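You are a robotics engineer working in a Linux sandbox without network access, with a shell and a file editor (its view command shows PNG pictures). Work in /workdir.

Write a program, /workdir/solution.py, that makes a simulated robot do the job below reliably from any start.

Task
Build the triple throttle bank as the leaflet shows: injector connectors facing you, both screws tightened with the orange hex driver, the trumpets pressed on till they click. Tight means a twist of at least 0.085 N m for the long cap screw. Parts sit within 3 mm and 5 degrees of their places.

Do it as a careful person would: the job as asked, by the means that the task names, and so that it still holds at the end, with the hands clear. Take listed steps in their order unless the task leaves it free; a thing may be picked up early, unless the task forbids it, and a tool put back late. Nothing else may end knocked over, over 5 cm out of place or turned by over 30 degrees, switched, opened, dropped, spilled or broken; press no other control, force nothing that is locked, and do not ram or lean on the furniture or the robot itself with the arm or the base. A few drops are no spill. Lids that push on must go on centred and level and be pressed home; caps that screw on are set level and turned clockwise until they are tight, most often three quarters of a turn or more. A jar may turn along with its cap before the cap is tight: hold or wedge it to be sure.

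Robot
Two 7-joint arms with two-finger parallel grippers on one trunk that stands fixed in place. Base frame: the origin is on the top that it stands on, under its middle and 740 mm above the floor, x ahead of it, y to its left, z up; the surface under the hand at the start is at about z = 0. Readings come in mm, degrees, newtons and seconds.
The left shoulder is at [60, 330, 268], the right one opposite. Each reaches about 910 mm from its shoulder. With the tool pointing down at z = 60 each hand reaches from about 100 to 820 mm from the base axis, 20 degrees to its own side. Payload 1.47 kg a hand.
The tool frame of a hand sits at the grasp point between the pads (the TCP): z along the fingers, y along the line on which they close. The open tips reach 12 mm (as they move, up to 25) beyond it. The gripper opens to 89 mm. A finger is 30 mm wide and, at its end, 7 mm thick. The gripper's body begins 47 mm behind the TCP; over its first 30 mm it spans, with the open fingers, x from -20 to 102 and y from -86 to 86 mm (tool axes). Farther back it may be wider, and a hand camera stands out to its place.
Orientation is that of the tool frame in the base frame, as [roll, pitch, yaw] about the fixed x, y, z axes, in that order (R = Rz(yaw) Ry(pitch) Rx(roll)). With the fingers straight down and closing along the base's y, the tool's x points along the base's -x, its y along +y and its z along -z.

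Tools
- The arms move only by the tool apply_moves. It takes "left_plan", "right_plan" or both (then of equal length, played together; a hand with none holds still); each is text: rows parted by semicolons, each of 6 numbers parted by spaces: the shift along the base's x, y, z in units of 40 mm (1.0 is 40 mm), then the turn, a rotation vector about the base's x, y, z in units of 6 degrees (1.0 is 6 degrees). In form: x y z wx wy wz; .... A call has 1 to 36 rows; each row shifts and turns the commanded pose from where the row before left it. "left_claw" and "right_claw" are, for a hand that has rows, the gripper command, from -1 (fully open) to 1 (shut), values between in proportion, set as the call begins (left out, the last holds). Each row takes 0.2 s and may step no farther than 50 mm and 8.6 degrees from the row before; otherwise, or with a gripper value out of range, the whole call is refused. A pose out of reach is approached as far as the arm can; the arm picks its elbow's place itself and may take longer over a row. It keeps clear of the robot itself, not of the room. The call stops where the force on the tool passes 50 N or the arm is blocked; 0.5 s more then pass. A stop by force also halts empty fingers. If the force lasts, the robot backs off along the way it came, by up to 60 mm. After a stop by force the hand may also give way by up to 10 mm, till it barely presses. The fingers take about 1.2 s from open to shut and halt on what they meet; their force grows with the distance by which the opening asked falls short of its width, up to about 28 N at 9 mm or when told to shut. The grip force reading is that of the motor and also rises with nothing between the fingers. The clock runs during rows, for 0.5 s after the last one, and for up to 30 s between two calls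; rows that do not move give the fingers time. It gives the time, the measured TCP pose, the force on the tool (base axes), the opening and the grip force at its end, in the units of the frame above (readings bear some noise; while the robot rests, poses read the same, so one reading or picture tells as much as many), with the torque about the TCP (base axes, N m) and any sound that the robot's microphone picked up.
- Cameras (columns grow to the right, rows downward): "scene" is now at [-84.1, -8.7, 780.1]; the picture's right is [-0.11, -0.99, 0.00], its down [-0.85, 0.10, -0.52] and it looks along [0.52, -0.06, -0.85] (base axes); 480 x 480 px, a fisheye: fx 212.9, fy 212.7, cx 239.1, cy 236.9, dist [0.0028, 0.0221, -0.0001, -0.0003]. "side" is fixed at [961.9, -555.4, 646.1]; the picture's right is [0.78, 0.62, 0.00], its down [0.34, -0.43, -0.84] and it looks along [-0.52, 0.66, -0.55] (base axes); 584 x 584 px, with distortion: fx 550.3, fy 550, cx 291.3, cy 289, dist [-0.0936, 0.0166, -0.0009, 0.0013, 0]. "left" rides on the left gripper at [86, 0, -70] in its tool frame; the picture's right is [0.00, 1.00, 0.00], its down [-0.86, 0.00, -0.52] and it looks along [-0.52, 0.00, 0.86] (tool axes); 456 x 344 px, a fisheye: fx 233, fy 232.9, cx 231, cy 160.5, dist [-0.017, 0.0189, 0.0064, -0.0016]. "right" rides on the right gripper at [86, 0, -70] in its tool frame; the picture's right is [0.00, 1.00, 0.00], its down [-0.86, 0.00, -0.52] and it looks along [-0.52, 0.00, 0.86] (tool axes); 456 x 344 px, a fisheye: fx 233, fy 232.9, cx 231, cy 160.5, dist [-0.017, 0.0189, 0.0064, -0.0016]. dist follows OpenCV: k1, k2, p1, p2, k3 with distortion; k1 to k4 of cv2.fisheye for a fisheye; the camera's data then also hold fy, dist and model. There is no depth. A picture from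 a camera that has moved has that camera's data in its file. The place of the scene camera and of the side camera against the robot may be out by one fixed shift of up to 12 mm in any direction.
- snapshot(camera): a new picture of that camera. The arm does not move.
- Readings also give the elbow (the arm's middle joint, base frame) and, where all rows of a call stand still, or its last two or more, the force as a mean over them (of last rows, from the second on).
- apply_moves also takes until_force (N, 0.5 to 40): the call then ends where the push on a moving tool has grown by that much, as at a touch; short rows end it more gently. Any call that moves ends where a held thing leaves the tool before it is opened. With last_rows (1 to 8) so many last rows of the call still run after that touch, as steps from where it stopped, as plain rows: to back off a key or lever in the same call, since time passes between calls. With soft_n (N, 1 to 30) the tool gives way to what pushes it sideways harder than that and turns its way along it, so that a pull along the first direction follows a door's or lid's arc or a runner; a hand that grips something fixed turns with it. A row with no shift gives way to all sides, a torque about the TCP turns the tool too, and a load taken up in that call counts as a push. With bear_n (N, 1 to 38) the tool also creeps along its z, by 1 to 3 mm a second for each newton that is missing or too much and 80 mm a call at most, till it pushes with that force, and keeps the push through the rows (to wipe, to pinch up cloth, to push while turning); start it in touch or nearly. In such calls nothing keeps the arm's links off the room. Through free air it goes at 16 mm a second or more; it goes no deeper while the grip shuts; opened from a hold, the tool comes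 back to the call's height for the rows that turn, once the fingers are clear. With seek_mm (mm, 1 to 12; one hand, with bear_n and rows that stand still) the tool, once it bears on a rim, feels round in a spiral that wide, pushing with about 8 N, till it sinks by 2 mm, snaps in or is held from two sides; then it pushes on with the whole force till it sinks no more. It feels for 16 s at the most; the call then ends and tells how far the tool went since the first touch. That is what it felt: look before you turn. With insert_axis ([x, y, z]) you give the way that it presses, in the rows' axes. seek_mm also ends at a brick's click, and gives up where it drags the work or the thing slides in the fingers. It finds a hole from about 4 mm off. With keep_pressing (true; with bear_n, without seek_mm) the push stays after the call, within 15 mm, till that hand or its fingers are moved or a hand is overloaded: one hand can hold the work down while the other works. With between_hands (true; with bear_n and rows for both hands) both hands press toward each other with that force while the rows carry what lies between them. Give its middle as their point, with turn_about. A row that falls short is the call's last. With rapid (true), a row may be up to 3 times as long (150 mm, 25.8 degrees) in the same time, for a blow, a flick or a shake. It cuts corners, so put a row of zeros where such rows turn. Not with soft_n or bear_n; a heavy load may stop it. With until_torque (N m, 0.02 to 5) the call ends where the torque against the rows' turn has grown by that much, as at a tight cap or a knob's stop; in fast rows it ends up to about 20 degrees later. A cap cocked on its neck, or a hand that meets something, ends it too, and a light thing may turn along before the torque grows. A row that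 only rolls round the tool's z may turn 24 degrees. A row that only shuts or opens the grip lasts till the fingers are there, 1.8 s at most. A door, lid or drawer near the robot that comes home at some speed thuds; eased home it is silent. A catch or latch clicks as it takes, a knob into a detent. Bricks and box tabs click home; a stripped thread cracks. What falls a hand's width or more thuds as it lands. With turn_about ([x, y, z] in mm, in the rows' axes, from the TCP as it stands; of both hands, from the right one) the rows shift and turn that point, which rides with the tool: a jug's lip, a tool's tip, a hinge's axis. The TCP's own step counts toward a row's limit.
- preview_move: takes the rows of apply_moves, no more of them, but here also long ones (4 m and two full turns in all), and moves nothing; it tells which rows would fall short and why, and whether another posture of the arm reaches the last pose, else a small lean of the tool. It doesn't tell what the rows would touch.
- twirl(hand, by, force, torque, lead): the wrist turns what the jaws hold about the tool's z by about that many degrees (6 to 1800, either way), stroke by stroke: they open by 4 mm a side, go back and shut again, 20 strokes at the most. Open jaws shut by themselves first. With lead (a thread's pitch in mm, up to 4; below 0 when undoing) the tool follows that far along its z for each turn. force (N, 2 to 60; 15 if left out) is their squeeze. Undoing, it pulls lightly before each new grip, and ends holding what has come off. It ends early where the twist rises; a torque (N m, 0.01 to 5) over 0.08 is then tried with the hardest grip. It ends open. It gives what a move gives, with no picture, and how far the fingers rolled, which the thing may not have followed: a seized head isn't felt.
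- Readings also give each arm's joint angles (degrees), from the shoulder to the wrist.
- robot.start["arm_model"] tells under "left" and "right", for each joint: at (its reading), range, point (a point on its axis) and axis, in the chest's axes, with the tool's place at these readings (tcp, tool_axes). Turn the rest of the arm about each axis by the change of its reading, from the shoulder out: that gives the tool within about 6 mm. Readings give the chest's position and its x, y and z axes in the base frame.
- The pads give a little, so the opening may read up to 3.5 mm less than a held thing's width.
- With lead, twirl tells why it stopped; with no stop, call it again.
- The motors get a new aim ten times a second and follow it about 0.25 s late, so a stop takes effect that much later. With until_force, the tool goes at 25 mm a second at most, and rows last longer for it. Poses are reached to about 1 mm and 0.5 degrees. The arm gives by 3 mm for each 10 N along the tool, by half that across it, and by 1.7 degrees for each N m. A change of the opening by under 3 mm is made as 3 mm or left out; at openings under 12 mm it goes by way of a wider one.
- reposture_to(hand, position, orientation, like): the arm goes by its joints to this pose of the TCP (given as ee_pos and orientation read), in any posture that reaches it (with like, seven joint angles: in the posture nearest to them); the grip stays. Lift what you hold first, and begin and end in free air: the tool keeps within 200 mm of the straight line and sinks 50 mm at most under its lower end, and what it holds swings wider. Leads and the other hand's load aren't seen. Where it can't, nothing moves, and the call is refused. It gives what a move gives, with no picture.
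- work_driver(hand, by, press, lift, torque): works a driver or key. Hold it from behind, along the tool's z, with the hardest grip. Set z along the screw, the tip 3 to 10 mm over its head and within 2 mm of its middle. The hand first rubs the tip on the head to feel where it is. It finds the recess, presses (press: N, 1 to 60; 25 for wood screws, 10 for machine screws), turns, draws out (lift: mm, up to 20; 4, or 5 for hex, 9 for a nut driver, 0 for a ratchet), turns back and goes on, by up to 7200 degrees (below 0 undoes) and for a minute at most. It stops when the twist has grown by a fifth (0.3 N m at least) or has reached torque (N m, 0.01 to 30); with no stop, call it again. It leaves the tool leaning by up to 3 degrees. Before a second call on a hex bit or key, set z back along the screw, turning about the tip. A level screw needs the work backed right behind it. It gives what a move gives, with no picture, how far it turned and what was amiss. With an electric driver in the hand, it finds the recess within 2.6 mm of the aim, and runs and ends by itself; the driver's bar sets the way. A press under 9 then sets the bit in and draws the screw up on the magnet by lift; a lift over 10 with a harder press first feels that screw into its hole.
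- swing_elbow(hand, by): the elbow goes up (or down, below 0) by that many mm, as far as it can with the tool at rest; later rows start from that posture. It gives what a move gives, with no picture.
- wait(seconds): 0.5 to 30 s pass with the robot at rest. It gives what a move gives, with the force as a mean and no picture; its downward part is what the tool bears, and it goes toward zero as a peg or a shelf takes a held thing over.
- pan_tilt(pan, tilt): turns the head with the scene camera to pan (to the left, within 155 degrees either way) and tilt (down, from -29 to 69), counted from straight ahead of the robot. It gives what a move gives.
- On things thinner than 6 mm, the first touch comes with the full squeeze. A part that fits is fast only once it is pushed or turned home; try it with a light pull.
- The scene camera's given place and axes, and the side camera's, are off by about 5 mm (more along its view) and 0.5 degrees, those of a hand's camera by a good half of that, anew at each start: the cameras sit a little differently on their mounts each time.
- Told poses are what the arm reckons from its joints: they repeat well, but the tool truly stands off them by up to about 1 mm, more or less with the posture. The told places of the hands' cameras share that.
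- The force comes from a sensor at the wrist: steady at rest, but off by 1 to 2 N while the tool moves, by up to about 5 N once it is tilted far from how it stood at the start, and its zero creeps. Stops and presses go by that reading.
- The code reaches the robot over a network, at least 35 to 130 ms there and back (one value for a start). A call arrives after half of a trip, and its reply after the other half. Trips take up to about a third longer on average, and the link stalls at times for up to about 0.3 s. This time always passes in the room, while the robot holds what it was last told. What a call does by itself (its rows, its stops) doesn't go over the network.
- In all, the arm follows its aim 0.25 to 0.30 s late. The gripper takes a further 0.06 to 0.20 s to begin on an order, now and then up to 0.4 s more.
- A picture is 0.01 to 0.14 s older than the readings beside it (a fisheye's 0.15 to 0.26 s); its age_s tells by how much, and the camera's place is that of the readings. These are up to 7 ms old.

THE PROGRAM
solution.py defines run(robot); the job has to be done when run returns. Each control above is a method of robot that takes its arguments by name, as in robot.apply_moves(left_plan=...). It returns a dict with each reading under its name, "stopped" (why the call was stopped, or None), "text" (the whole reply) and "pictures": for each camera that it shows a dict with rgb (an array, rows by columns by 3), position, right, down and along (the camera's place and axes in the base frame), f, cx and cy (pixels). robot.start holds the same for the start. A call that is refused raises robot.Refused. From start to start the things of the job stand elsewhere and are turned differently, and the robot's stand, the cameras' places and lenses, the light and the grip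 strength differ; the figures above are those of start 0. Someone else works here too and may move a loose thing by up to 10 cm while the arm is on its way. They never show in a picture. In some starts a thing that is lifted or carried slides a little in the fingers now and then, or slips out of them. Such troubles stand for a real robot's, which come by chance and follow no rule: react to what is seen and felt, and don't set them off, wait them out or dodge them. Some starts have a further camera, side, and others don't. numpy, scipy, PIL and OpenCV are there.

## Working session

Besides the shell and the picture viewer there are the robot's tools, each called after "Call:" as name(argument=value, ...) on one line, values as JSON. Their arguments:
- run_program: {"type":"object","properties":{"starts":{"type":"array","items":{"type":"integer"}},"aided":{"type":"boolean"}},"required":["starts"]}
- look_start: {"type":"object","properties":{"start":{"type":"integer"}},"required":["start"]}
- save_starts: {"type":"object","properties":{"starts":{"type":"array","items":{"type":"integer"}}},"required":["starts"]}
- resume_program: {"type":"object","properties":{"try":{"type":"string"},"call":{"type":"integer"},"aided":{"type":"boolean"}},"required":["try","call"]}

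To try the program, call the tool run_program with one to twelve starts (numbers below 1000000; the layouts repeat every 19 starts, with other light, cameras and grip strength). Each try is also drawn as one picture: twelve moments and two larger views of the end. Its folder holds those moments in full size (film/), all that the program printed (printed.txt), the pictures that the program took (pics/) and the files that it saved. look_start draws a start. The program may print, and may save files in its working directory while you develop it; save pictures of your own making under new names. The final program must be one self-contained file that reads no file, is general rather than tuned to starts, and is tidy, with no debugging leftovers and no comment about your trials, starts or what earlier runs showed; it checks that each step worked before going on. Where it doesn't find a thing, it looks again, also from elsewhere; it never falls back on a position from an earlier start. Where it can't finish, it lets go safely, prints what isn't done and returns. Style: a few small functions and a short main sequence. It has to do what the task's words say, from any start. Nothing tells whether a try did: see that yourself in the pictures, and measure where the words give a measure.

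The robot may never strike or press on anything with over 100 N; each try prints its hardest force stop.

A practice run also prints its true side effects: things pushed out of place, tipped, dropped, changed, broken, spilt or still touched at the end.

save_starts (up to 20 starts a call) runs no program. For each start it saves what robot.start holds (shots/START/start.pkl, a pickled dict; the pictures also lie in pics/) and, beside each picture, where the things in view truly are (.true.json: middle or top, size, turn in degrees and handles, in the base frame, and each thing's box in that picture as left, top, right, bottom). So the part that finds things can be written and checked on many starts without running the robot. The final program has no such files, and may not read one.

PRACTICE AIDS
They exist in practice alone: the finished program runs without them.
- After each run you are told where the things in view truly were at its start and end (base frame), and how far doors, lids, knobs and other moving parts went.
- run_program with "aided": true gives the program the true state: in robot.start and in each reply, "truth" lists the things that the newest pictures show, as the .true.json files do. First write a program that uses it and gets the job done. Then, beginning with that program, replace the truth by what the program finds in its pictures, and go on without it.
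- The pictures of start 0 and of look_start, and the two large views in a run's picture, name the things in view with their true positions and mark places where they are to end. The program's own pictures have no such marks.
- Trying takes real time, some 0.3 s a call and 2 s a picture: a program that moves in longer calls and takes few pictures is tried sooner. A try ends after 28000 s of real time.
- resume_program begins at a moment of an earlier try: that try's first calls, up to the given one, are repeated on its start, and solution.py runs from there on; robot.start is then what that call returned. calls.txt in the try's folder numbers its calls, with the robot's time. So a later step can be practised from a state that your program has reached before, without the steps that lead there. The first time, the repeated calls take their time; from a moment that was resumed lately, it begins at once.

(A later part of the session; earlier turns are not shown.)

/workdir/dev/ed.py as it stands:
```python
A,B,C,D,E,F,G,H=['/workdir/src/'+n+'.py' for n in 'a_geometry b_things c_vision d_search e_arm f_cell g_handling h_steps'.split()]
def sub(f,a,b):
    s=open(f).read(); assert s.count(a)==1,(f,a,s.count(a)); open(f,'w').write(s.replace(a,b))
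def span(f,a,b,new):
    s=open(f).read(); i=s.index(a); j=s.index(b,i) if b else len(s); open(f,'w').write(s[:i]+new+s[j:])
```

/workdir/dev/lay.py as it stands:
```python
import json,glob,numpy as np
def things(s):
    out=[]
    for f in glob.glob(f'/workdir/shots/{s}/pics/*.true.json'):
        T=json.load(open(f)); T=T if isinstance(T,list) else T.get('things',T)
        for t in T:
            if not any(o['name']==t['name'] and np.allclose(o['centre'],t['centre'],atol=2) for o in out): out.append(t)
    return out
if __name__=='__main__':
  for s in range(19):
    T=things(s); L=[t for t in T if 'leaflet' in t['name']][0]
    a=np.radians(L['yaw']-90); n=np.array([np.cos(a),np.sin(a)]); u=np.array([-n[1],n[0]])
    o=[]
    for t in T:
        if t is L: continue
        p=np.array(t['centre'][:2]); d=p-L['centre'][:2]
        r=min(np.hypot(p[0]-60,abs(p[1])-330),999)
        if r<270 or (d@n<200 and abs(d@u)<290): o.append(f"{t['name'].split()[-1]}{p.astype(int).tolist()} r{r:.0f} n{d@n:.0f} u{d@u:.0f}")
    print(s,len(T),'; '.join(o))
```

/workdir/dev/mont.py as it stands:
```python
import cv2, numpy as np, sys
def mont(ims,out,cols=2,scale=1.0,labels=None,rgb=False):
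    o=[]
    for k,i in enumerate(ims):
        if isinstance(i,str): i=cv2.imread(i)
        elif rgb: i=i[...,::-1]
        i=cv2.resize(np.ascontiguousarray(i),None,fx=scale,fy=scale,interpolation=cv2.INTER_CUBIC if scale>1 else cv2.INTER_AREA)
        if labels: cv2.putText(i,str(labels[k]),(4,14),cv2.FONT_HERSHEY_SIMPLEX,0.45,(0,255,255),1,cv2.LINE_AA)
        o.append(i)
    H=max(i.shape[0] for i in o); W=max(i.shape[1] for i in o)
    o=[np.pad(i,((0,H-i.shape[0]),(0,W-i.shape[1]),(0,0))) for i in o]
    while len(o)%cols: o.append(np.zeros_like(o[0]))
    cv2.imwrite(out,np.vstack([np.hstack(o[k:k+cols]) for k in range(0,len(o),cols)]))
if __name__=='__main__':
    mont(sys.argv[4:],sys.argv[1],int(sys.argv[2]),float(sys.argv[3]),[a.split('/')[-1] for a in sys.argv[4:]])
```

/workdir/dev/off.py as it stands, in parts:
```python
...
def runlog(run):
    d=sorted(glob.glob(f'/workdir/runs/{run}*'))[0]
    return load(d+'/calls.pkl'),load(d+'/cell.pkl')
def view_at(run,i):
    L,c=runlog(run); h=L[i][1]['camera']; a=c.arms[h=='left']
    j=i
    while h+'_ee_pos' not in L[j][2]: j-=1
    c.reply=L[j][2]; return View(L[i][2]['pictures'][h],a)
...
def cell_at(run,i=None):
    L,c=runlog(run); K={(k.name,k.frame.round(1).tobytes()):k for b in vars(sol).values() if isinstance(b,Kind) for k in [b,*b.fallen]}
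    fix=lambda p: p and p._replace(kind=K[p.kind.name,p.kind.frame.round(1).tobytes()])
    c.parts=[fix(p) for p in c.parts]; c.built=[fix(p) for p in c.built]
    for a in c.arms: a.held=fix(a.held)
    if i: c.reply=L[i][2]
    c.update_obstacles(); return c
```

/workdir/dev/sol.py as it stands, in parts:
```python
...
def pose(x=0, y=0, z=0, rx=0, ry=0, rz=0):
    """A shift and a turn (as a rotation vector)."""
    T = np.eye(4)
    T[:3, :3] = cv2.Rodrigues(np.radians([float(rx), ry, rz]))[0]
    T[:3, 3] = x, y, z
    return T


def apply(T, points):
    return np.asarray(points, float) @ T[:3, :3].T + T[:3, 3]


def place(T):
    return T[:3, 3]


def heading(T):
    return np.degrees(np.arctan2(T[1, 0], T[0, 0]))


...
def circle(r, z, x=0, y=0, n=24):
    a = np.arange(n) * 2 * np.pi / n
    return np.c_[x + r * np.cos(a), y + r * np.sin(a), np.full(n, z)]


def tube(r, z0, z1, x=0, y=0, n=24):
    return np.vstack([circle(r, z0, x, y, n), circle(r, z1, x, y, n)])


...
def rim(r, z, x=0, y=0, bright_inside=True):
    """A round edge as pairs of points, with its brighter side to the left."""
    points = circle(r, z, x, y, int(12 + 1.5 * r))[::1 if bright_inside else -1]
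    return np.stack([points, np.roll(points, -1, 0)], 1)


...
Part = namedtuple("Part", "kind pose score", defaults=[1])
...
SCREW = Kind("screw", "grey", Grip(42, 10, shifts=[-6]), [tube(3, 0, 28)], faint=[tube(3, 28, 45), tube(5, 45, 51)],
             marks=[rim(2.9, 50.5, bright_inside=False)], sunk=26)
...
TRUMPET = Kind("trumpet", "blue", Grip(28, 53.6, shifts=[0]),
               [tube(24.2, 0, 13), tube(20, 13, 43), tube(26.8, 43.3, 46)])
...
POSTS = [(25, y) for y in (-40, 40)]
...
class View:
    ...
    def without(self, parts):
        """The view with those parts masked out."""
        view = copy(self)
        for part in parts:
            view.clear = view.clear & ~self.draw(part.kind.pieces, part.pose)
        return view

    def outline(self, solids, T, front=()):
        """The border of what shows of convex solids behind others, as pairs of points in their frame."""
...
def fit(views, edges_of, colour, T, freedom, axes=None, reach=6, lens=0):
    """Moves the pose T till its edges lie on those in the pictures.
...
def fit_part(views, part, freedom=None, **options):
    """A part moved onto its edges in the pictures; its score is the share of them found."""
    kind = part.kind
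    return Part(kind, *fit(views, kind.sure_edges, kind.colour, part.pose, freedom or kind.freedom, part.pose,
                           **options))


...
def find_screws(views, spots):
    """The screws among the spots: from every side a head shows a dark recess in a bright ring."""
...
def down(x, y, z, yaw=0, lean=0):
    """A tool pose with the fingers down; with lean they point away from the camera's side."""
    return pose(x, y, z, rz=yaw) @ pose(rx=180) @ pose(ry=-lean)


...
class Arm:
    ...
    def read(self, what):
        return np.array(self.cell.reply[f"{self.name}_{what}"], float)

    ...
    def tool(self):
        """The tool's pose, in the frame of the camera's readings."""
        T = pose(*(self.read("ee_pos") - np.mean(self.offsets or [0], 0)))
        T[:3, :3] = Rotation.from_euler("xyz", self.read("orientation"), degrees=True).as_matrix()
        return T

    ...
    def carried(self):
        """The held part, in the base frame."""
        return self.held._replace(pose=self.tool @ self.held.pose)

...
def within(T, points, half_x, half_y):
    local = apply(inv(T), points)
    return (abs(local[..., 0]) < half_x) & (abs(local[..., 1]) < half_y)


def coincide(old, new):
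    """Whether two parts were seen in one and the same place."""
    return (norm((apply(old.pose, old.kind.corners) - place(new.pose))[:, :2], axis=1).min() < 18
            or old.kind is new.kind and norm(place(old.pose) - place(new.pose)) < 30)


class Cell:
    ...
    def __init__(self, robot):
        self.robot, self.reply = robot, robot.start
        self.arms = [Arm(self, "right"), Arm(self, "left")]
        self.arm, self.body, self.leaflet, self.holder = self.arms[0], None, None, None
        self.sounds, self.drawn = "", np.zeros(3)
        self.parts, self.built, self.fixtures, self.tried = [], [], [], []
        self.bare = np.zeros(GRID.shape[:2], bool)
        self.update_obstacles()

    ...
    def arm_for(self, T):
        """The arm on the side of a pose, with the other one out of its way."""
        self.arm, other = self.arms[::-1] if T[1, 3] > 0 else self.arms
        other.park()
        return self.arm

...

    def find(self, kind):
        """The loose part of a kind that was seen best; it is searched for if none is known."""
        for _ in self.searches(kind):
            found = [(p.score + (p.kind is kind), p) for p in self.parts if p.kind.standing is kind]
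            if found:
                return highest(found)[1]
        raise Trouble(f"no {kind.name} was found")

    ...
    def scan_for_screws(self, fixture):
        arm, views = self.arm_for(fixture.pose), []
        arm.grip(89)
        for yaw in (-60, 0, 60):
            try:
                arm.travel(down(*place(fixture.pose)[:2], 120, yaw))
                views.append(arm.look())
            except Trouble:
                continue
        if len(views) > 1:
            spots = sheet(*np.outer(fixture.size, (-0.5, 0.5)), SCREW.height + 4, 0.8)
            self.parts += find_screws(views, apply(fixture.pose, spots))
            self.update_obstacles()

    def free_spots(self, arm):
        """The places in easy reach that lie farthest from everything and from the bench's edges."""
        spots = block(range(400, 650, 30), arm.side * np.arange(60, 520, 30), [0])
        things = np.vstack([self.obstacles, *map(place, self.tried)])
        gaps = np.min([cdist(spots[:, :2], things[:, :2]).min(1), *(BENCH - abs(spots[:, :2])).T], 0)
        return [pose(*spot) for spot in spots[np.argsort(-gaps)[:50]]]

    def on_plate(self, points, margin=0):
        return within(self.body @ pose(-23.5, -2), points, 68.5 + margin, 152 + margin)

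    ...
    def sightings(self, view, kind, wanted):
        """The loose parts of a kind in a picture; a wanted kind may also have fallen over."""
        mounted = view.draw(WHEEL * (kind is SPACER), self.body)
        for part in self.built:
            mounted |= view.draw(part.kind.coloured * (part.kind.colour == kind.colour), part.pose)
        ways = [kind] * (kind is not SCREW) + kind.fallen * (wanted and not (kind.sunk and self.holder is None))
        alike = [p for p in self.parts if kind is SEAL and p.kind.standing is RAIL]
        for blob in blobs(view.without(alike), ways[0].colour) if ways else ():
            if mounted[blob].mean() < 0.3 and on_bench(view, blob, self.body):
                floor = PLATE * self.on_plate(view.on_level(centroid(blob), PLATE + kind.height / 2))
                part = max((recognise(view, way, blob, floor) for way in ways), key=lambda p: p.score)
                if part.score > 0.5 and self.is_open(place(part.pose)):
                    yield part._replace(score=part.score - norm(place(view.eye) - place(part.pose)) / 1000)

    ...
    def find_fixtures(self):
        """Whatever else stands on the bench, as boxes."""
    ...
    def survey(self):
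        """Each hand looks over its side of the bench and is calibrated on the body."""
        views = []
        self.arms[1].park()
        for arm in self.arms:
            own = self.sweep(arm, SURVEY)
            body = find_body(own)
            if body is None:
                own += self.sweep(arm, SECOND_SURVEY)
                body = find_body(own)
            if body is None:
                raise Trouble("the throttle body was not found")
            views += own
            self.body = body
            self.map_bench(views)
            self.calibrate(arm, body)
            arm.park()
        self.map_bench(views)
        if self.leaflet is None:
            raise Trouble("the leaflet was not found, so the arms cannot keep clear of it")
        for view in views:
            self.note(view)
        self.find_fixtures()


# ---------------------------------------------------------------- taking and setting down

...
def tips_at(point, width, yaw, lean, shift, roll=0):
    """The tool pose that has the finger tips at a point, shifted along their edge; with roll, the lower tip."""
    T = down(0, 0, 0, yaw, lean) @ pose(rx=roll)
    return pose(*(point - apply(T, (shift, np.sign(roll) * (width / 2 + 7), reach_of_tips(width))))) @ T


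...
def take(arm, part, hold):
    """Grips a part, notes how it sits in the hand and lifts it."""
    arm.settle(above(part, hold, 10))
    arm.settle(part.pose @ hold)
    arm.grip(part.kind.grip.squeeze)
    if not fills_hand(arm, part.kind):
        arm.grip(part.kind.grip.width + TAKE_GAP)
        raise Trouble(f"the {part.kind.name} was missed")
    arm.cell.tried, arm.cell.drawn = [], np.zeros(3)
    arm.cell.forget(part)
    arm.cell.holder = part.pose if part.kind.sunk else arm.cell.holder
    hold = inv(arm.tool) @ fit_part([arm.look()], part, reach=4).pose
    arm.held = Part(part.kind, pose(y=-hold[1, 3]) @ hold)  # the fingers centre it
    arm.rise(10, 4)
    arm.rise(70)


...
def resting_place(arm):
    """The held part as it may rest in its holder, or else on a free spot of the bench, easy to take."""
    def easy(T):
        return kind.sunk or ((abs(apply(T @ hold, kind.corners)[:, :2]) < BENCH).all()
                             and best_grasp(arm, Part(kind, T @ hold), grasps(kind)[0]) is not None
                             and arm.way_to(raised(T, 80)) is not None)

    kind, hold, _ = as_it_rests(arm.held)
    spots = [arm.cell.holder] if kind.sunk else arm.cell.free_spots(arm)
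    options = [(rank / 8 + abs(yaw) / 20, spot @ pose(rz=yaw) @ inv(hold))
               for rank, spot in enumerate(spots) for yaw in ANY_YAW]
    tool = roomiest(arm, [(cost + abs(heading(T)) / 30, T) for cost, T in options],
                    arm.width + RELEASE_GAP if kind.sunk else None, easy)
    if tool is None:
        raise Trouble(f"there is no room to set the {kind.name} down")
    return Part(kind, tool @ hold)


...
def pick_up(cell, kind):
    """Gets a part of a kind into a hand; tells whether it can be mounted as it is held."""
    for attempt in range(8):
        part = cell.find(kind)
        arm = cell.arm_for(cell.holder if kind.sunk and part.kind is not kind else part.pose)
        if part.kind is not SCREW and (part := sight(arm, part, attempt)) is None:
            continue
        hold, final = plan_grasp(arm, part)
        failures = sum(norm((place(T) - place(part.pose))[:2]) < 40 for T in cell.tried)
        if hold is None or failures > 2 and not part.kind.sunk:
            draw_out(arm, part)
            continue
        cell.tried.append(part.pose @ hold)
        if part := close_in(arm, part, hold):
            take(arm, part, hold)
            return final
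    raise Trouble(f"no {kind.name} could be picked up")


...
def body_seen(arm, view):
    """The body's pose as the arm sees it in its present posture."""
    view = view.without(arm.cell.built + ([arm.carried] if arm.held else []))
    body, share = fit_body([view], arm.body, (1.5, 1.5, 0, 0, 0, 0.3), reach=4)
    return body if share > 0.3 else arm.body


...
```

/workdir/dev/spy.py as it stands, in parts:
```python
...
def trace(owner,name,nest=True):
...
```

```bash
cd /workdir && cat dev/off.py dev/rec.py dev/build.py dev/lint.py; sed -n 1,80p dev/dry.py; ls runs/*/cell.pkl | tr '\n' ' '
```

```text
import sys,pickle; sys.path.insert(0,'/workdir/dev')
import build
from sol import *
from mont import mont
from lay import things
np.set_printoptions(precision=1,suppress=True,linewidth=170)
def load(f): return pickle.load(open(f,'rb'))
class FakeArm:
    def __init__(s): s.lens_fix=np.eye(4)
def views(f):
    arms={'left':FakeArm(),'right':FakeArm()}; out=[]
    for d in load(f):
        h=d['cam']
        if h not in arms: continue
        a=arms[h]; a.tool=pose(*d[h+'_pos']); a.tool[:3,:3]=d[h+'_R']; a.width=d[h+'_w']
        v=View(d,a); v.tag=d['tag']; v.hand=h; out.append(v)
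    return out
def show(v,pts=None,scale=4,gain=1.5,pad=14,box=None):
    im=cv2.resize(np.clip(v.rgb*gain,0,255).astype(np.uint8),None,fx=scale,fy=scale,interpolation=cv2.INTER_CUBIC)
    if pts is not None and len(pts):
        uv=v.project(pts)
        for u,w in (uv+.5)*scale-.5: cv2.circle(im,(int(round(u)),int(round(w))),1,(255,255,0),-1)
        if box is None: box=np.r_[np.maximum(uv.min(0)-pad,0),uv.max(0)+pad].astype(int)
    if box is not None and len(box): im=im[box[1]*scale:box[3]*scale,box[0]*scale:box[2]*scale]
    return im
from rec import Replay,Done
import sol
def replay(run,fn=None,stop=None):
    r=Replay(f'/workdir/runs/{run}/calls.pkl',stop); V=[]; c=Cell(r); old=Arm.look
    def look(s):
        v=old(s); v.i=r.i; v.hand=s.name; V.append(v); return v
    Arm.look=look
    try: (fn or Cell.survey)(c)
    except Done: pass
    finally: Arm.look=old
    return c,V
def closeups(f):
    out={}
    for name,p,h,tool,pic,fix in load(f):
        a=FakeArm(); a.lens_fix=fix; a.tool=tool; a.width=88.7
        out.setdefault(name,(p,[]))[1].append(View(pic,a))
    return out
import glob,functools
@functools.lru_cache(4)
def runlog(run):
    d=sorted(glob.glob(f'/workdir/runs/{run}*'))[0]
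    return load(d+'/calls.pkl'),load(d+'/cell.pkl')
def view_at(run,i):
    L,c=runlog(run); h=L[i][1]['camera']; a=c.arms[h=='left']
    j=i
    while h+'_ee_pos' not in L[j][2]: j-=1
    c.reply=L[j][2]; return View(L[i][2]['pictures'][h],a)
def truth_at(run,i,name,near=None):
    L,c=runlog(run); v=view_at(run,i); near=place(v.tool)[:2] if near is None else near
    return min([t for t in L[i][2]['truth'] if name in t['name']],key=lambda t:norm(np.array(t['centre'][:2])-near))
def overlay(v,p,scale=5,**k): return show(v,apply(p.pose,p.kind.edges(v,p.pose).mean(1)),scale,**k)
def cell_at(run,i=None):
    L,c=runlog(run); K={(k.name,k.frame.round(1).tobytes()):k for b in vars(sol).values() if isinstance(b,Kind) for k in [b,*b.fallen]}
    fix=lambda p: p and p._replace(kind=K[p.kind.name,p.kind.frame.round(1).tobytes()])
    c.parts=[fix(p) for p in c.parts]; c.built=[fix(p) for p in c.built]
    for a in c.arms: a.held=fix(a.held)
    if i: c.reply=L[i][2]
    c.update_obstacles(); return c
"""Recording proxy for development."""
import pickle,sys
class Rec:
    def __init__(s,robot): s._r=robot; s.start=robot.start; s.Refused=robot.Refused; s.log=[('start',{},robot.start)]; s.truth=robot.start.get('truth')
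    def __getattr__(s,name):
        f=getattr(s._r,name)
        def g(**k):
            try: r=f(**k)
            except s.Refused as e: s.log.append((name,k,str(e))); raise
            s.log.append((name,k,dict(r))); return r
        return g
    def save(s): pickle.dump(s.log,open('calls.pkl','wb'))
class Refused(Exception): pass
class Done(BaseException): pass
class Replay:
    Refused=Refused
    def __init__(s,f,stop=None): s.log=pickle.load(open(f,'rb')); s.start=s.log[0][2]; s.i=0; s.stop=stop or len(s.log)-1
    def __getattr__(s,name):
        def g(**k):
            s.i+=1
            if s.i>s.stop: raise Done()
            n,kk,r=s.log[s.i]
            if n!=name: print('DIVERGED at',s.i,n,name); raise Done()
            if isinstance(r,str): raise Refused(r)
            return r
        return g
import glob
open('/workdir/dev/sol.py','w').write(''.join(open(f).read() for f in sorted(glob.glob('/workdir/src/*.py'))).rstrip()+'\n')
import ast,re,collections,sys,builtins
src=open('/workdir/dev/sol.py').read(); t=ast.parse(src)
print('lines',src.count('\n'),'max len',max(map(len,src.split('\n'))))
words=collections.Counter(re.findall(r'\w+',src))
for n in ast.walk(t):
    if isinstance(n,(ast.FunctionDef,ast.ClassDef)) and words[n.name]<2 and n.name!='run': print('unused def',n.name)
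    if isinstance(n,ast.alias) and words[(n.asname or n.name)]<2: print('unused import',n.name)
    if isinstance(n,ast.Attribute) and isinstance(n.ctx,ast.Store) and words[n.attr]<2: print('unused attr',n.attr)
    if isinstance(n,ast.FunctionDef):
        st={x.id for x in ast.walk(n) if isinstance(x,ast.Name) and isinstance(x.ctx,ast.Store)}|{a.arg for a in n.args.args}
        ld={x.id for x in ast.walk(n) if isinstance(x,ast.Name) and isinstance(x.ctx,ast.Load)}
        if u:=st-ld-{'_','self'}: print('unused local',n.name,u)
        if n.end_lineno-n.lineno>28: print('long',n.name,n.end_lineno-n.lineno)
for n in t.body:
    if isinstance(n,ast.Assign):
        for x in ast.walk(n.targets[0]):
            if isinstance(x,ast.Name) and words[x.id]<2: print('unused const',x.id)
print([l.strip()[l.strip().index('#'):] for l in src.split('\n') if '#' in l and '-----' not in l])
"""Kinematic dry run: no pictures, perfect knowledge; reports planning troubles and least gaps."""
import sys; sys.path.insert(0,'/workdir/dev')
from reach import *
class Fake:
    class Refused(Exception): pass
    def __init__(s,c): s.c=c; s.r=dict(c.reply,stopped=None); c.robot=s; s.min=dict(link=(99,0),j6=(99,0)); s.tag=''; s.n=0
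    def set(s,a,q):
        T=a.joints(q)[0]; s.r=dict(s.r); s.r[a.name+'_joint angles']=q; s.r[a.name+'_ee_pos']=place(T)
        s.r[a.name+'_orientation']=Rotation.from_matrix(T[:3,:3]).as_euler('xyz',degrees=True)
        for k,v in (('link',a.link_room(q)),('j6',abs(q[5]))): s.min[k]=min(s.min[k],(round(v),s.tag))
    def reposture_to(s,hand,like,**k): s.n+=1; s.set(s.c.arms[hand=='left'],np.array(like)); return s.r
    def wait(s,**k): return s.r
    def apply_moves(s,**k):
        a=s.c.arms['left_plan' in k]; s.r=dict(s.r)
        if a.name+'_claw' in k:
            w=44.5*(1-k[a.name+'_claw']); s.r[a.name+'_width']=w if w>0 else s.width; return s.r
        d=np.array([[float(x) for x in r.split()] for r in k[a.name+'_plan'].split(';')]).sum(0)
        G=pose(*(place(a.tool)+40*d[:3]),*6*d[3:]); G[:3,:3]=G[:3,:3]@a.tool[:3,:3]; q=a.read('joint angles')
        for _ in range(40):
            T,p,ax=a.joints(q); e=np.r_[(place(G)-place(T))/5,turn_between(T,G)]
            if abs(e).max()<0.01: break
            J=np.c_[np.radians(np.cross(ax,place(T)-p))/5,ax].T; st=np.linalg.pinv(J)@e; q=q+st*min(1,4/abs(st).max()); q[3]=min(q[3],175)
        if abs(e).max()>0.3: print('   SHORT',s.tag,e)
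        s.set(a,q); return s.r
class V:
    def __init__(s,a): s.tool=a.tool
    def coverage(s,p): return 1
sol.Arm.look=lambda a: V(a)
sol.fit_part=lambda views,part,*a,**k: part
sol.body_seen=lambda arm,view: arm.body
sol.connector_shows=lambda *a: True
sol.check_hold=lambda arm: V(arm)
sol.seen_at=lambda arm,kind,home: pose(z=-1)
sol.feel_in=lambda arm,tool,*a: (arm.move(tool))
sol.Arm.push=lambda a,f: setattr(a.cell,'sounds','snap')
sol.Arm.lower=lambda a,*k: a.rise(-14)
sol.drive=lambda a: True; sol.twist=lambda a: 1
sol.face_connector=lambda cell,at: (reach_for(cell,(at[0]+29,at[1],73),26).rise(60))
sol.STEPS[:]=[(w,p,[getattr(sol,f.__name__,f) for f in fs]) for w,p,fs in sol.STEPS[1:]]
_forget=sol.Cell.forget; _take=sol.take
def forget(c,p): c.last=p; _forget(c,p)
sol.Cell.forget=forget
sol.Cell.note=lambda c,v,w=None: (c.parts.append(c.last._replace(score=1)),c.update_obstacles())
def take(arm,part,hold):
    R=arm.cell.robot; R.width=part.kind.grip.width; R.tag=f'{part.kind.name}{place(part.pose)[:2].astype(int)}h{heading(part.pose):.0f}l{slant(part.pose@hold):.0f}'; R.takes.append(R.tag); _take(arm,part,hold)
sol.take=take
sol.Cell.searches=lambda c,k: iter([None])
def fresh(s):
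    c=cell_of(s); R=Fake(c); R.takes=[]; c.reply=R.r
    for a in c.arms: R.set(a,a.posture(down(420,470*a.side,320)))
    c.reply=R.r; return c,R
def jitter(c,rng,by):
    for i,p in enumerate(c.parts):
        if p.kind.sunk: continue
        for _ in range(50):
            T=pose(*rng.uniform(-by,by,2))@p.pose@pose(rz=rng.uniform(-180,180)*(1 if p.kind is not RAIL else 0.1))
            c.update_obstacles(without=p); P=apply(T,p.kind.corners)
            low=c.obstacles[c.obstacles[:,2]<60]
            if min(norm(low[:,:2]-q[:2],axis=1).min() for q in P[::7])>14 and not c.taken(P,10).any() and norm(abs(place(T))[:2]-(60,330))>140 and abs(T[1,3])<580 and T[0,3]<650:
                c.parts[i]=p._replace(pose=T); break
    c.update_obstacles()
def go(c,R,label):
    try:
        for w,places,steps in sol.STEPS:
            for at in places:
                for st in steps: R.tag=st.__name__; st(c,at)
        sol.withdraw(c,None); res='ok'
    except Trouble as e: res=f'!!! {R.tag}: {e}'
    print(label,res,R.min,'takes',len(R.takes),flush=True)
if __name__=='__main__':
    by=float(sys.argv[1])
    for s in map(int,sys.argv[2:]) if sys.argv[2:] else range(19):
        c,R=fresh(s%19)
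        if by: jitter(c,np.random.default_rng(s),by)
        go(c,R,s)
runs/014_start4/cell.pkl runs/015_start4/cell.pkl runs/016_start4/cell.pkl runs/017_start4/cell.pkl runs/018_start4/cell.pkl runs/019_start4/cell.pkl runs/020_start4/cell.pkl runs/021_start4/cell.pkl runs/022_start4/cell.pkl runs/023_start4/cell.pkl runs/024_start0/cell.pkl runs/024_start1/cell.pkl runs/024_start10/cell.pkl runs/024_start3/cell.pkl runs/026_start0/cell.pkl runs/026_start1/cell.pkl runs/026_start10/cell.pkl runs/026_start3/cell.pkl runs/027_start10/cell.pkl runs/028_start10/cell.pkl runs/029_start10/cell.pkl runs/030_start0/cell.pkl runs/031_start0/cell.pkl runs/032_start0/cell.pkl runs/033_start0/cell.pkl runs/034_start1/cell.pkl runs/034_start11/cell.pkl runs/034_start8/cell.pkl runs/034_start9/cell.pkl runs/035_start1/cell.pkl runs/035_start12/cell.pkl runs/035_start16/cell.pkl runs/035_start2/cell.pkl runs/035_start7/cell.pkl runs/035_start8/cell.pkl runs/036_start2/cell.pkl runs/036_start7/cell.pkl runs/036_start8/cell.pkl runs/036_start9/cell.pkl runs/037_start10/cell.pkl runs/037_start4/cell.pkl runs/038_start10/cell.pkl runs/038_start4/cell.pkl runs/043_start4/cell.pkl runs/044_start4/cell.pkl runs/045_start4/cell.pkl runs/046_start4/cell.pkl runs/047_start10/cell.pkl runs/047_start13/cell.pkl runs/047_start4/cell.pkl runs/048_start13/cell.pkl runs/048_start4/cell.pkl runs/048_start6/cell.pkl runs/049_start27/cell.pkl runs/049_start28/cell.pkl runs/049_start29/cell.pkl runs/049_start30/cell.pkl runs/049_start31/cell.pkl runs/049_start32/cell.pkl runs/050_start29/cell.pkl runs/050_start33/cell.pkl runs/050_start34/cell.pkl runs/050_start35/cell.pkl runs/050_start36/cell.pkl runs/050_start37/cell.pkl runs/051_start34/cell.pkl runs/052_start38/cell.pkl runs/052_start39/cell.pkl runs/052_start40/cell.pkl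 runs/052_start41/cell.pkl runs/052_start42/cell.pkl runs/052_start43/cell.pkl runs/054_start55/cell.pkl runs/055_start55/cell.pkl runs/058_start57/cell.pkl runs/059_start59/cell.pkl runs/060_start57/cell.pkl runs/061_start59/cell.pkl 
```

```bash
cd /workdir/dev && cat > hole.py <<'E'
from off import *
import re
np.set_printoptions(precision=2)
HOLE=rim(3.6,4.5,bright_inside=False)
for f in sorted(glob.glob('/workdir/runs/0[345]*/trace.txt')):
    run=f.split('/')[-2]
    if run[:3] not in ('035','036','049','050','051','052','054'): continue
    txt=open(f).read().split('\n')
    idx=[]; st=False
    for k,l in enumerate(txt):
        if '> offer' in l: st=True
        if st and (m:=re.search(r'#(\d+) HELD (\w+)',l)):
            st=False
            if m[2]=='screw':
                n=0
                for l2 in txt[k:]:
                    if "'until_force': 6" in l2: n+=1
                    if '> let_go' in l2 or '! feel' in l2: break
                idx.append((int(m[1]),n))
    if not idx: continue
    try: c=cell_at(run)
    except Exception as e: print(run,'skip',e); continue
    allb=list(c.built)
    for i,n in idx:
        v=view_at(run,i); a=v.arm
        c.built=[p for p in allb if p.kind not in (SCREW,TRUMPET)]
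        at=min(POSTS,key=lambda at:norm(apply(a.body,(*at,0))[:2]-place(v.tool)[:2]))
        T0=down(0,0,0); hold=inv(tips_at(np.array([0,0,42.]),10,0,0,-6)); a.held=Part(SCREW,hold)
        B=body_seen(a,v); P=B@pose(*at,90)
        w=v.without([a.carried])
        T,s=fit([w],lambda v,T:HOLE,'red',P,(1.5,1.5,0,0,0,0),reach=4)
        C=a.carried.pose; pads=v.tool@pose(*apply(hold,(0,0,48)))
        S,s2=fit([v],SCREW.edges,'grey',C,(0,0,0,0,3,0),pads,4)
        rail=[t for t in runlog(run)[0][i][2]['truth'] if t['name'].endswith('rail')]
        print(run,i,'pecks',n,'body-arm',(place(B)-place(a.body))[:2],'hole-body',(place(T)-place(P))[:2],f'{s:.2f}','tip',(place(S)-place(C))@v.tool[:3,:3],f'{s2:.2f}',rail[0]['centre'] if rail else '')
E
python3 hole.py 2>&1 | tail -60
```

```text
035_start1 skip 'Kind' object has no attribute 'frame'
035_start12 skip 'Kind' object has no attribute 'frame'
035_start16 skip 'Kind' object has no attribute 'frame'
036_start2 600 pecks 1 body-arm [-0.06  0.16] hole-body [0.12 0.19] 1.00 tip [-0.13 -0.   -0.  ] 0.68 [462.0, -13.0, 106.0]
036_start2 629 pecks 1 body-arm [-0.05 -0.22] hole-body [0.06 0.46] 1.00 tip [-1.42  0.   -0.02] 0.70 [462.0, -13.0, 106.0]
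036_start8 478 pecks 1 body-arm [-0.16  0.18] hole-body [0.01 0.13] 1.00 tip [ 0.67  0.   -0.  ] 0.66 [461.0, 87.0, 106.0]
036_start8 515 pecks 1 body-arm [0.11 0.18] hole-body [-0.1   0.29] 1.00 tip [-0.11 -0.   -0.  ] 0.77 [461.0, 87.0, 106.0]
036_start9 480 pecks 1 body-arm [0.34 0.47] hole-body [-0.35 -0.25] 1.00 tip [-1.3  -0.   -0.02] 0.61 [462.0, -13.0, 106.0]
036_start9 505 pecks 1 body-arm [0.06 0.5 ] hole-body [ 0.62 -0.04] 1.00 tip [ 0.15 -0.   -0.  ] 0.81 [462.0, -13.0, 106.0]
049_start27 655 pecks 3 body-arm [0.04 0.24] hole-body [ 0.9 -0.8] 1.00 tip [ 0.56  0.   -0.  ] 0.67 [462.0, 86.0, 106.0]
049_start27 700 pecks 1 body-arm [-0.04  0.04] hole-body [ 0.58 -1.01] 1.00 tip [-0.54  0.   -0.  ] 0.76 [462.0, 86.0, 106.0]
049_start27 733 pecks 1 body-arm [0.03 0.07] hole-body [ 0.71 -0.71] 1.00 tip [ 0.56 -0.   -0.  ] 0.88 [462.0, 86.0, 106.0]
049_start28 527 pecks 1 body-arm [0.29 0.22] hole-body [0.17 0.02] 1.00 tip [-0.76  0.   -0.01] 0.64 [462.0, -13.0, 106.0]
049_start28 552 pecks 1 body-arm [0.02 0.18] hole-body [1.05 0.08] 1.00 tip [-0.7  -0.   -0.01] 0.62 [462.0, -13.0, 106.0]
049_start30 609 pecks 1 body-arm [-0.39  0.22] hole-body [0.36 0.09] 1.00 tip [-1.35 -0.   -0.02] 0.33 [462.0, -63.0, 106.0]
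049_start30 635 pecks 1 body-arm [0.21 0.28] hole-body [ 0.1  -0.47] 1.00 tip [-0.71  0.   -0.01] 0.59 [462.0, -63.0, 106.0]
049_start30 768 pecks 1 body-arm [-0.17  0.37] hole-body [ 0.19 -0.35] 1.00 tip [-1.52  0.   -0.02] 0.61 [461.0, -63.0, 106.0]
049_start31 500 pecks 1 body-arm [-0.22  0.04] hole-body [-0.65 -0.21] 1.00 tip [-1.63 -0.   -0.03] 0.64 [461.0, -13.0, 106.0]
049_start31 539 pecks 1 body-arm [0.11 0.01] hole-body [-0.7   0.47] 1.00 tip [-0.13 -0.   -0.  ] 0.86 [461.0, -13.0, 106.0]
049_start32 590 pecks 1 body-arm [0.05 0.28] hole-body [ 0.11 -0.13] 1.00 tip [-0.25  0.   -0.  ] 0.73 [462.0, -113.0, 106.0]
049_start32 621 pecks 1 body-arm [-0.05  0.31] hole-body [0.28 0.07] 1.00 tip [-1.17  0.   -0.01] 0.66 [462.0, -113.0, 106.0]
049_start32 652 pecks 4 body-arm [0.13 0.51] hole-body [0.38 0.11] 1.00 tip [-0.91  0.   -0.01] 0.81 [462.0, -113.0, 106.0]
049_start32 703 pecks 1 body-arm [0.19 0.33] hole-body [ 0.29 -0.04] 1.00 tip [-1.23 -0.   -0.02] 0.75 [462.0, -113.0, 106.0]
049_start32 729 pecks 1 body-arm [-0.06  0.37] hole-body [0.3  0.34] 1.00 tip [-1.86 -0.   -0.04] 0.63 [462.0, -113.0, 106.0]
050_start29 541 pecks 1 body-arm [-0.29 -0.08] hole-body [ 0.14 -0.03] 1.00 tip [-0.5  0.  -0. ] 0.64 [462.0, -13.0, 106.0]
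050_start29 576 pecks 1 body-arm [-0.39 -0.38] hole-body [0.15 0.52] 1.00 tip [ 0.11  0.   -0.  ] 0.79 [461.0, -13.0, 106.0]
050_start33 557 pecks 1 body-arm [0.13 0.03] hole-body [ 0.33 -0.  ] 1.00 tip [-0.14  0.   -0.  ] 0.70 [462.0, 87.0, 106.0]
050_start33 595 pecks 1 body-arm [-0.21 -0.24] hole-body [0.79 0.24] 1.00 tip [-0.92  0.   -0.01] 0.62 [462.0, 87.0, 106.0]
050_start35 622 pecks 1 body-arm [0.06 0.2 ] hole-body [ 0.31 -0.67] 1.00 tip [-0.04  0.   -0.  ] 0.70 [462.0, -13.0, 106.0]
050_start35 654 pecks 1 body-arm [-0.26  0.01] hole-body [ 0.44 -0.74] 1.00 tip [-0.83 -0.   -0.01] 0.66 [462.0, -13.0, 106.0]
050_start36 627 pecks 1 body-arm [-0.12  0.15] hole-body [0.52 0.89] 1.00 tip [-0.63 -0.   -0.  ] 0.82 [462.0, -12.0, 106.0]
050_start36 653 pecks 1 body-arm [0.14 0.49] hole-body [0.57 0.55] 1.00 tip [ 0.13 -0.   -0.  ] 0.79 [462.0, -12.0, 106.0]
050_start37 791 pecks 1 body-arm [0.44 0.05] hole-body [-0.11 -0.26] 1.00 tip [ 0.28  0.   -0.  ] 0.66 [462.0, 87.0, 106.0]
050_start37 827 pecks 1 body-arm [0.2  0.04] hole-body [0.47 0.16] 1.00 tip [-0.06  0.   -0.  ] 0.75 [462.0, 87.0, 106.0]
052_start38 516 pecks 1 body-arm [0.02 0.4 ] hole-body [ 0.06 -0.44] 1.00 tip [-0.7  -0.   -0.01] 0.82 [462.0, 87.0, 106.0]
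052_start38 550 pecks 1 body-arm [-0.16  0.09] hole-body [ 0.3  -0.43] 1.00 tip [-0.24 -0.   -0.  ] 0.73 [462.0, 87.0, 106.0]
052_start40 572 pecks 1 body-arm [-0.16 -0.08] hole-body [ 0.28 -0.62] 1.00 tip [-0.45  0.   -0.  ] 0.48 [462.0, -13.0, 106.0]
052_start40 608 pecks 1 body-arm [-0.11  0.1 ] hole-body [ 0.6  -0.43] 1.00 tip [-1.16  0.   -0.01] 0.68 [462.0, -13.0, 106.0]
052_start41 614 pecks 1 body-arm [0.1 0.3] hole-body [-0.16 -0.32] 1.00 tip [ 0.1  0.  -0. ] 0.66 [461.0, -13.0, 106.0]
052_start41 644 pecks 1 body-arm [-0.01  0.35] hole-body [-0.01 -0.09] 1.00 tip [-0.5  0.  -0. ] 0.83 [461.0, -13.0, 106.0]
052_start42 451 pecks 1 body-arm [-0.09  0.19] hole-body [-0.08  0.14] 1.00 tip [-1.18  0.   -0.01] 0.68 [462.0, -13.0, 106.0]
052_start42 477 pecks 1 body-arm [-0.01  0.1 ] hole-body [0.27 0.32] 1.00 tip [-0. -0. -0.] 0.79 [462.0, -13.0, 106.0]
052_start43 525 pecks 1 body-arm [ 0.34 -0.01] hole-body [1.11 0.08] 1.00 tip [-0.16 -0.   -0.  ] 0.75 [462.0, -13.0, 106.0]
052_start43 550 pecks 1 body-arm [0.18 0.36] hole-body [ 0.31 -0.08] 1.00 tip [-0.5 -0.  -0. ] 0.74 [462.0, -13.0, 106.0]
054_start55 713 pecks 1 body-arm [-0.28  0.25] hole-body [-0.24  0.79] 1.00 tip [-1.48 -0.   -0.02] 0.68 [461.0, -12.0, 106.0]
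054_start55 740 pecks 1 body-arm [-0.08 -0.1 ] hole-body [-0.2   0.59] 1.00 tip [-1.87 -0.   -0.04] 0.68 [461.0, -12.0, 106.0]
```

```bash
cd /workdir/dev && cat > hole2.py <<'E'
from off import *
import re
np.set_printoptions(precision=2)
out=[]
for f in sorted(glob.glob('/workdir/runs/0[345]*/trace.txt')):
    run=f.split('/')[-2]
    if run[:3] not in ('036','049','050','051','052','054'): continue
    txt=open(f).read().split('\n')
    idx=[]; st=False; tk=None; intake=False
    for k,l in enumerate(txt):
        if '> take' in l: intake=True; ok='fallen' not in l; 
        if intake and (m:=re.search(r'#(\d+) look',l)): tk=int(m[1]); intake=False
        if '> offer' in l: st=True
        if st and (m:=re.search(r'#(\d+) HELD (\w+)',l)):
            st=False
            if m[2]=='screw': idx.append((tk,int(m[1])))
    for tk,i in idx:
        c=cell_at(run); v0=view_at(run,tk); a=v0.arm
        hold=inv(tips_at(np.array([0,0,42.]),10,0,0,-6)); P=v0.tool@hold; P=pose(P[0,3],P[1,3],4,rz=heading(P))
        hold=inv(v0.tool)@fit_part([v0],Part(SCREW,P),reach=4).pose; hold=pose(y=-hold[1,3])@hold
        v=view_at(run,i); a.held=Part(SCREW,hold); C=a.carried.pose; pads=v.tool@pose(*apply(hold,(0,0,48)))
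        r=[]
        for solids in ([tube(3,0,28)],[np.vstack([circle(2.3,0),tube(3,0.7,28)])]):
          for colour in ('grey','steel','red'):
            sign=(lambda e:e[:,::-1]) if colour=='red' else (lambda e:e)
            if colour=='steel': continue
            S,s2=fit([v],lambda v,T:sign(v.outline(solids,T)),colour,C,(0,0,0,0,3,0),pads,4); r.append(((place(S)-place(C))@v.tool[:3,:3])[0])
        out.append(r); print(run,tk,i,place(hold),np.array(r))
out=np.array(out); print(out.mean(0),out.std(0))
E
python3 hole2.py 2>&1 | tail -50
```

```text
036_start2 594 600 [-5.39  0.   66.23] [-0.46 -0.23  0.03  0.39]
036_start2 623 629 [-6.6   0.   66.71] [-0.76 -0.48 -0.27 -0.  ]
036_start8 472 478 [-5.63  0.   66.59] [0.26 1.6  0.72 1.44]
036_start8 509 515 [-6.58  0.   66.88] [0.3  0.9  0.81 1.5 ]
036_start9 474 480 [-7.06  0.   66.84] [-0.21  1.3   0.26  1.61]
036_start9 499 505 [-6.21  0.   66.95] [0.08 0.32 0.61 0.83]
049_start27 649 655 [-5.85  0.   66.79] [0.28 0.17 0.79 0.44]
049_start27 694 700 [-6.36  0.   67.08] [-0.31 -0.4   0.19  0.12]
049_start27 727 733 [-6.31  0.   66.69] [0.89 0.77 1.38 1.29]
049_start28 521 527 [-6.89  0.   66.  ] [0.72 1.46 1.22 1.91]
049_start28 546 552 [-6.51  0.   66.6 ] [-0.   -0.04  0.45  0.38]
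049_start30 603 609 [-7.01  0.   67.81] [-1.25 -0.81 -0.67 -1.47]
049_start30 628 635 [-7.06  0.   66.52] [0.53 2.03 1.01 2.45]
049_start30 762 768 [-6.33  0.   66.42] [-0.86  0.58 -0.42  0.14]
049_start31 494 500 [-7.13  0.   66.93] [-0.55 -0.29  0.02  0.16]
049_start31 533 539 [-6.25  0.   66.92] [ 0.01 -0.31  0.48 -0.11]
049_start32 582 590 [-6.94  0.   67.65] [0.19 0.28 0.66 0.76]
049_start32 613 621 [-7.29  0.   66.84] [0.15 0.4  0.61 0.8 ]
049_start32 644 652 [-7.71  0.   67.05] [0.65 0.67 1.16 1.14]
049_start32 695 703 [-6.87  0.   67.36] [-0.8  -0.15 -0.37  0.21]
049_start32 723 729 [-7.29  0.   66.64] [-0.4  -0.67  0.07 -0.08]
050_start29 534 541 [-6.96  0.   67.57] [ 0.01 -0.08  0.46  0.39]
050_start29 570 576 [-6.09  0.   67.19] [-0.02 -0.24  0.43  0.22]
050_start33 551 557 [-6.13  0.   67.17] [-0.23 -0.01  0.2   0.47]
050_start33 589 595 [-6.72  0.   66.55] [0.02 0.64 0.5  1.23]
050_start35 616 622 [-5.74  0.   67.09] [-0.47  0.27 -0.01  0.46]
050_start35 648 654 [-6.41  0.   66.58] [-0.14  1.14  0.31  1.65]
050_start36 621 627 [-6.81  0.   67.33] [-0.23  0.08  0.26  0.62]
050_start36 647 653 [-6.37  0.   66.74] [0.6  1.03 1.06 1.4 ]
050_start37 785 791 [-6.49  0.   66.9 ] [0.67 1.48 1.17 2.08]
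050_start37 821 827 [-6.12  0.   67.41] [-0.41 -0.11  0.12  0.42]
052_start38 510 516 [-6.52  0.   67.12] [-0.4   0.13  0.09  0.51]
052_start38 544 550 [-5.29  0.   66.42] [-0.73 -0.23 -0.29  0.18]
052_start40 566 572 [-7.28  0.   67.01] [0.84 0.69 1.31 1.17]
052_start40 602 608 [-7.11  0.   66.61] [0.18 0.92 0.63 1.25]
052_start41 608 614 [-7.06  0.   67.65] [0.62 1.24 1.11 1.49]
052_start41 638 644 [-7.49  0.   67.65] [0.56 1.01 1.05 1.72]
052_start42 444 451 [-6.74  0.   66.67] [-0.32 -0.45  0.16  0.04]
052_start42 471 477 [-6.13  0.   67.66] [-0.41 -0.34  0.09  0.24]
052_start43 518 525 [-6.09  0.   67.06] [-0.26  0.54  0.22  0.99]
052_start43 544 550 [-6.89  0.   67.76] [-0.15  1.26  0.38  1.57]
054_start55 706 713 [-6.5   0.   66.64] [-0.78 -0.66 -0.31 -0.24]
054_start55 734 740 [-6.71  0.   66.54] [-0.96 -0.98 -0.47 -0.57]
[-0.08  0.34  0.4   0.72] [0.52 0.73 0.52 0.77]
```

```bash
cd /workdir && cp -r src src_061 && cd dev && cat > e62.py <<'E'
from ed import *
# holders
sub(F,"""        self.arm, self.body, self.leaflet, self.holder = self.arms[0], None, None, None
""","""        self.arm, self.body, self.leaflet = self.arms[0], None, None
""")
sub(F,"self.parts, self.built, self.fixtures, self.tried = [], [], [], []","self.parts, self.built, self.fixtures, self.holders, self.tried = [], [], [], [], []")
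sub(F,'''    def find(self, kind):''','''    def mounted(self, kind, at):
        return any(p.kind is kind and within(self.body @ pose(*at), place(p.pose), 10, 10) for p in self.built)

    def holder(self, kind):
        """The last place where a kind of part stood in a holder and that is empty now, if there is one."""
        empty = [h.pose for h in self.holders if h.kind is kind
                 and not any(p.kind is kind and coincide(p, h) for p in self.parts)]
        return empty[-1] if empty else None

    def find(self, kind):''')
sub(F,"""            self.parts += find_screws(views, apply(fixture.pose, spots))
""","""            screws = find_screws(views, apply(fixture.pose, spots))
            self.parts, self.holders = self.parts + screws, screws + self.holders
""")
sub(F,"kind.fallen * (wanted and not (kind.sunk and self.holder is None))","kind.fallen * (wanted and any([not kind.sunk, *self.holders]))")
sub(F,"""        self.find_fixtures()


""","""        self.holders = [part for part in self.parts if part.kind.sunk]
        self.find_fixtures()


""")
sub(G,"""    arm.cell.holder = part.pose if part.kind.sunk else arm.cell.holder
""","""    if part.kind.sunk and not arm.cell.on_plate(place(part.pose)):
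        arm.cell.holders.append(part)
""")
sub(G,"spots = [arm.cell.holder] if kind.sunk else arm.cell.free_spots(arm)","spots = [arm.cell.holder(kind)] if kind.sunk else arm.cell.free_spots(arm)")
sub(G,"cell.arm_for(cell.holder if kind.sunk and part.kind is not kind else part.pose)","cell.arm_for(cell.holder(kind) if kind.sunk and part.kind is not kind else part.pose)")
E
grep -n "holder" ../src/*.py
```

```text
../src/b_things.py:28:    on its faces; sunk is how deep it stands in a holder.
../src/f_cell.py:41:        self.arm, self.body, self.leaflet, self.holder = self.arms[0], None, None, None
../src/f_cell.py:150:        ways = [kind] * (kind is not SCREW) + kind.fallen * (wanted and not (kind.sunk and self.holder is None))
../src/g_handling.py:159:    arm.cell.holder = part.pose if part.kind.sunk else arm.cell.holder
../src/g_handling.py:233:    """The held part as it may rest in its holder, or else on a free spot of the bench, easy to take."""
../src/g_handling.py:240:    spots = [arm.cell.holder] if kind.sunk else arm.cell.free_spots(arm)
../src/g_handling.py:271:        arm = cell.arm_for(cell.holder if kind.sunk and part.kind is not kind else part.pose)
```

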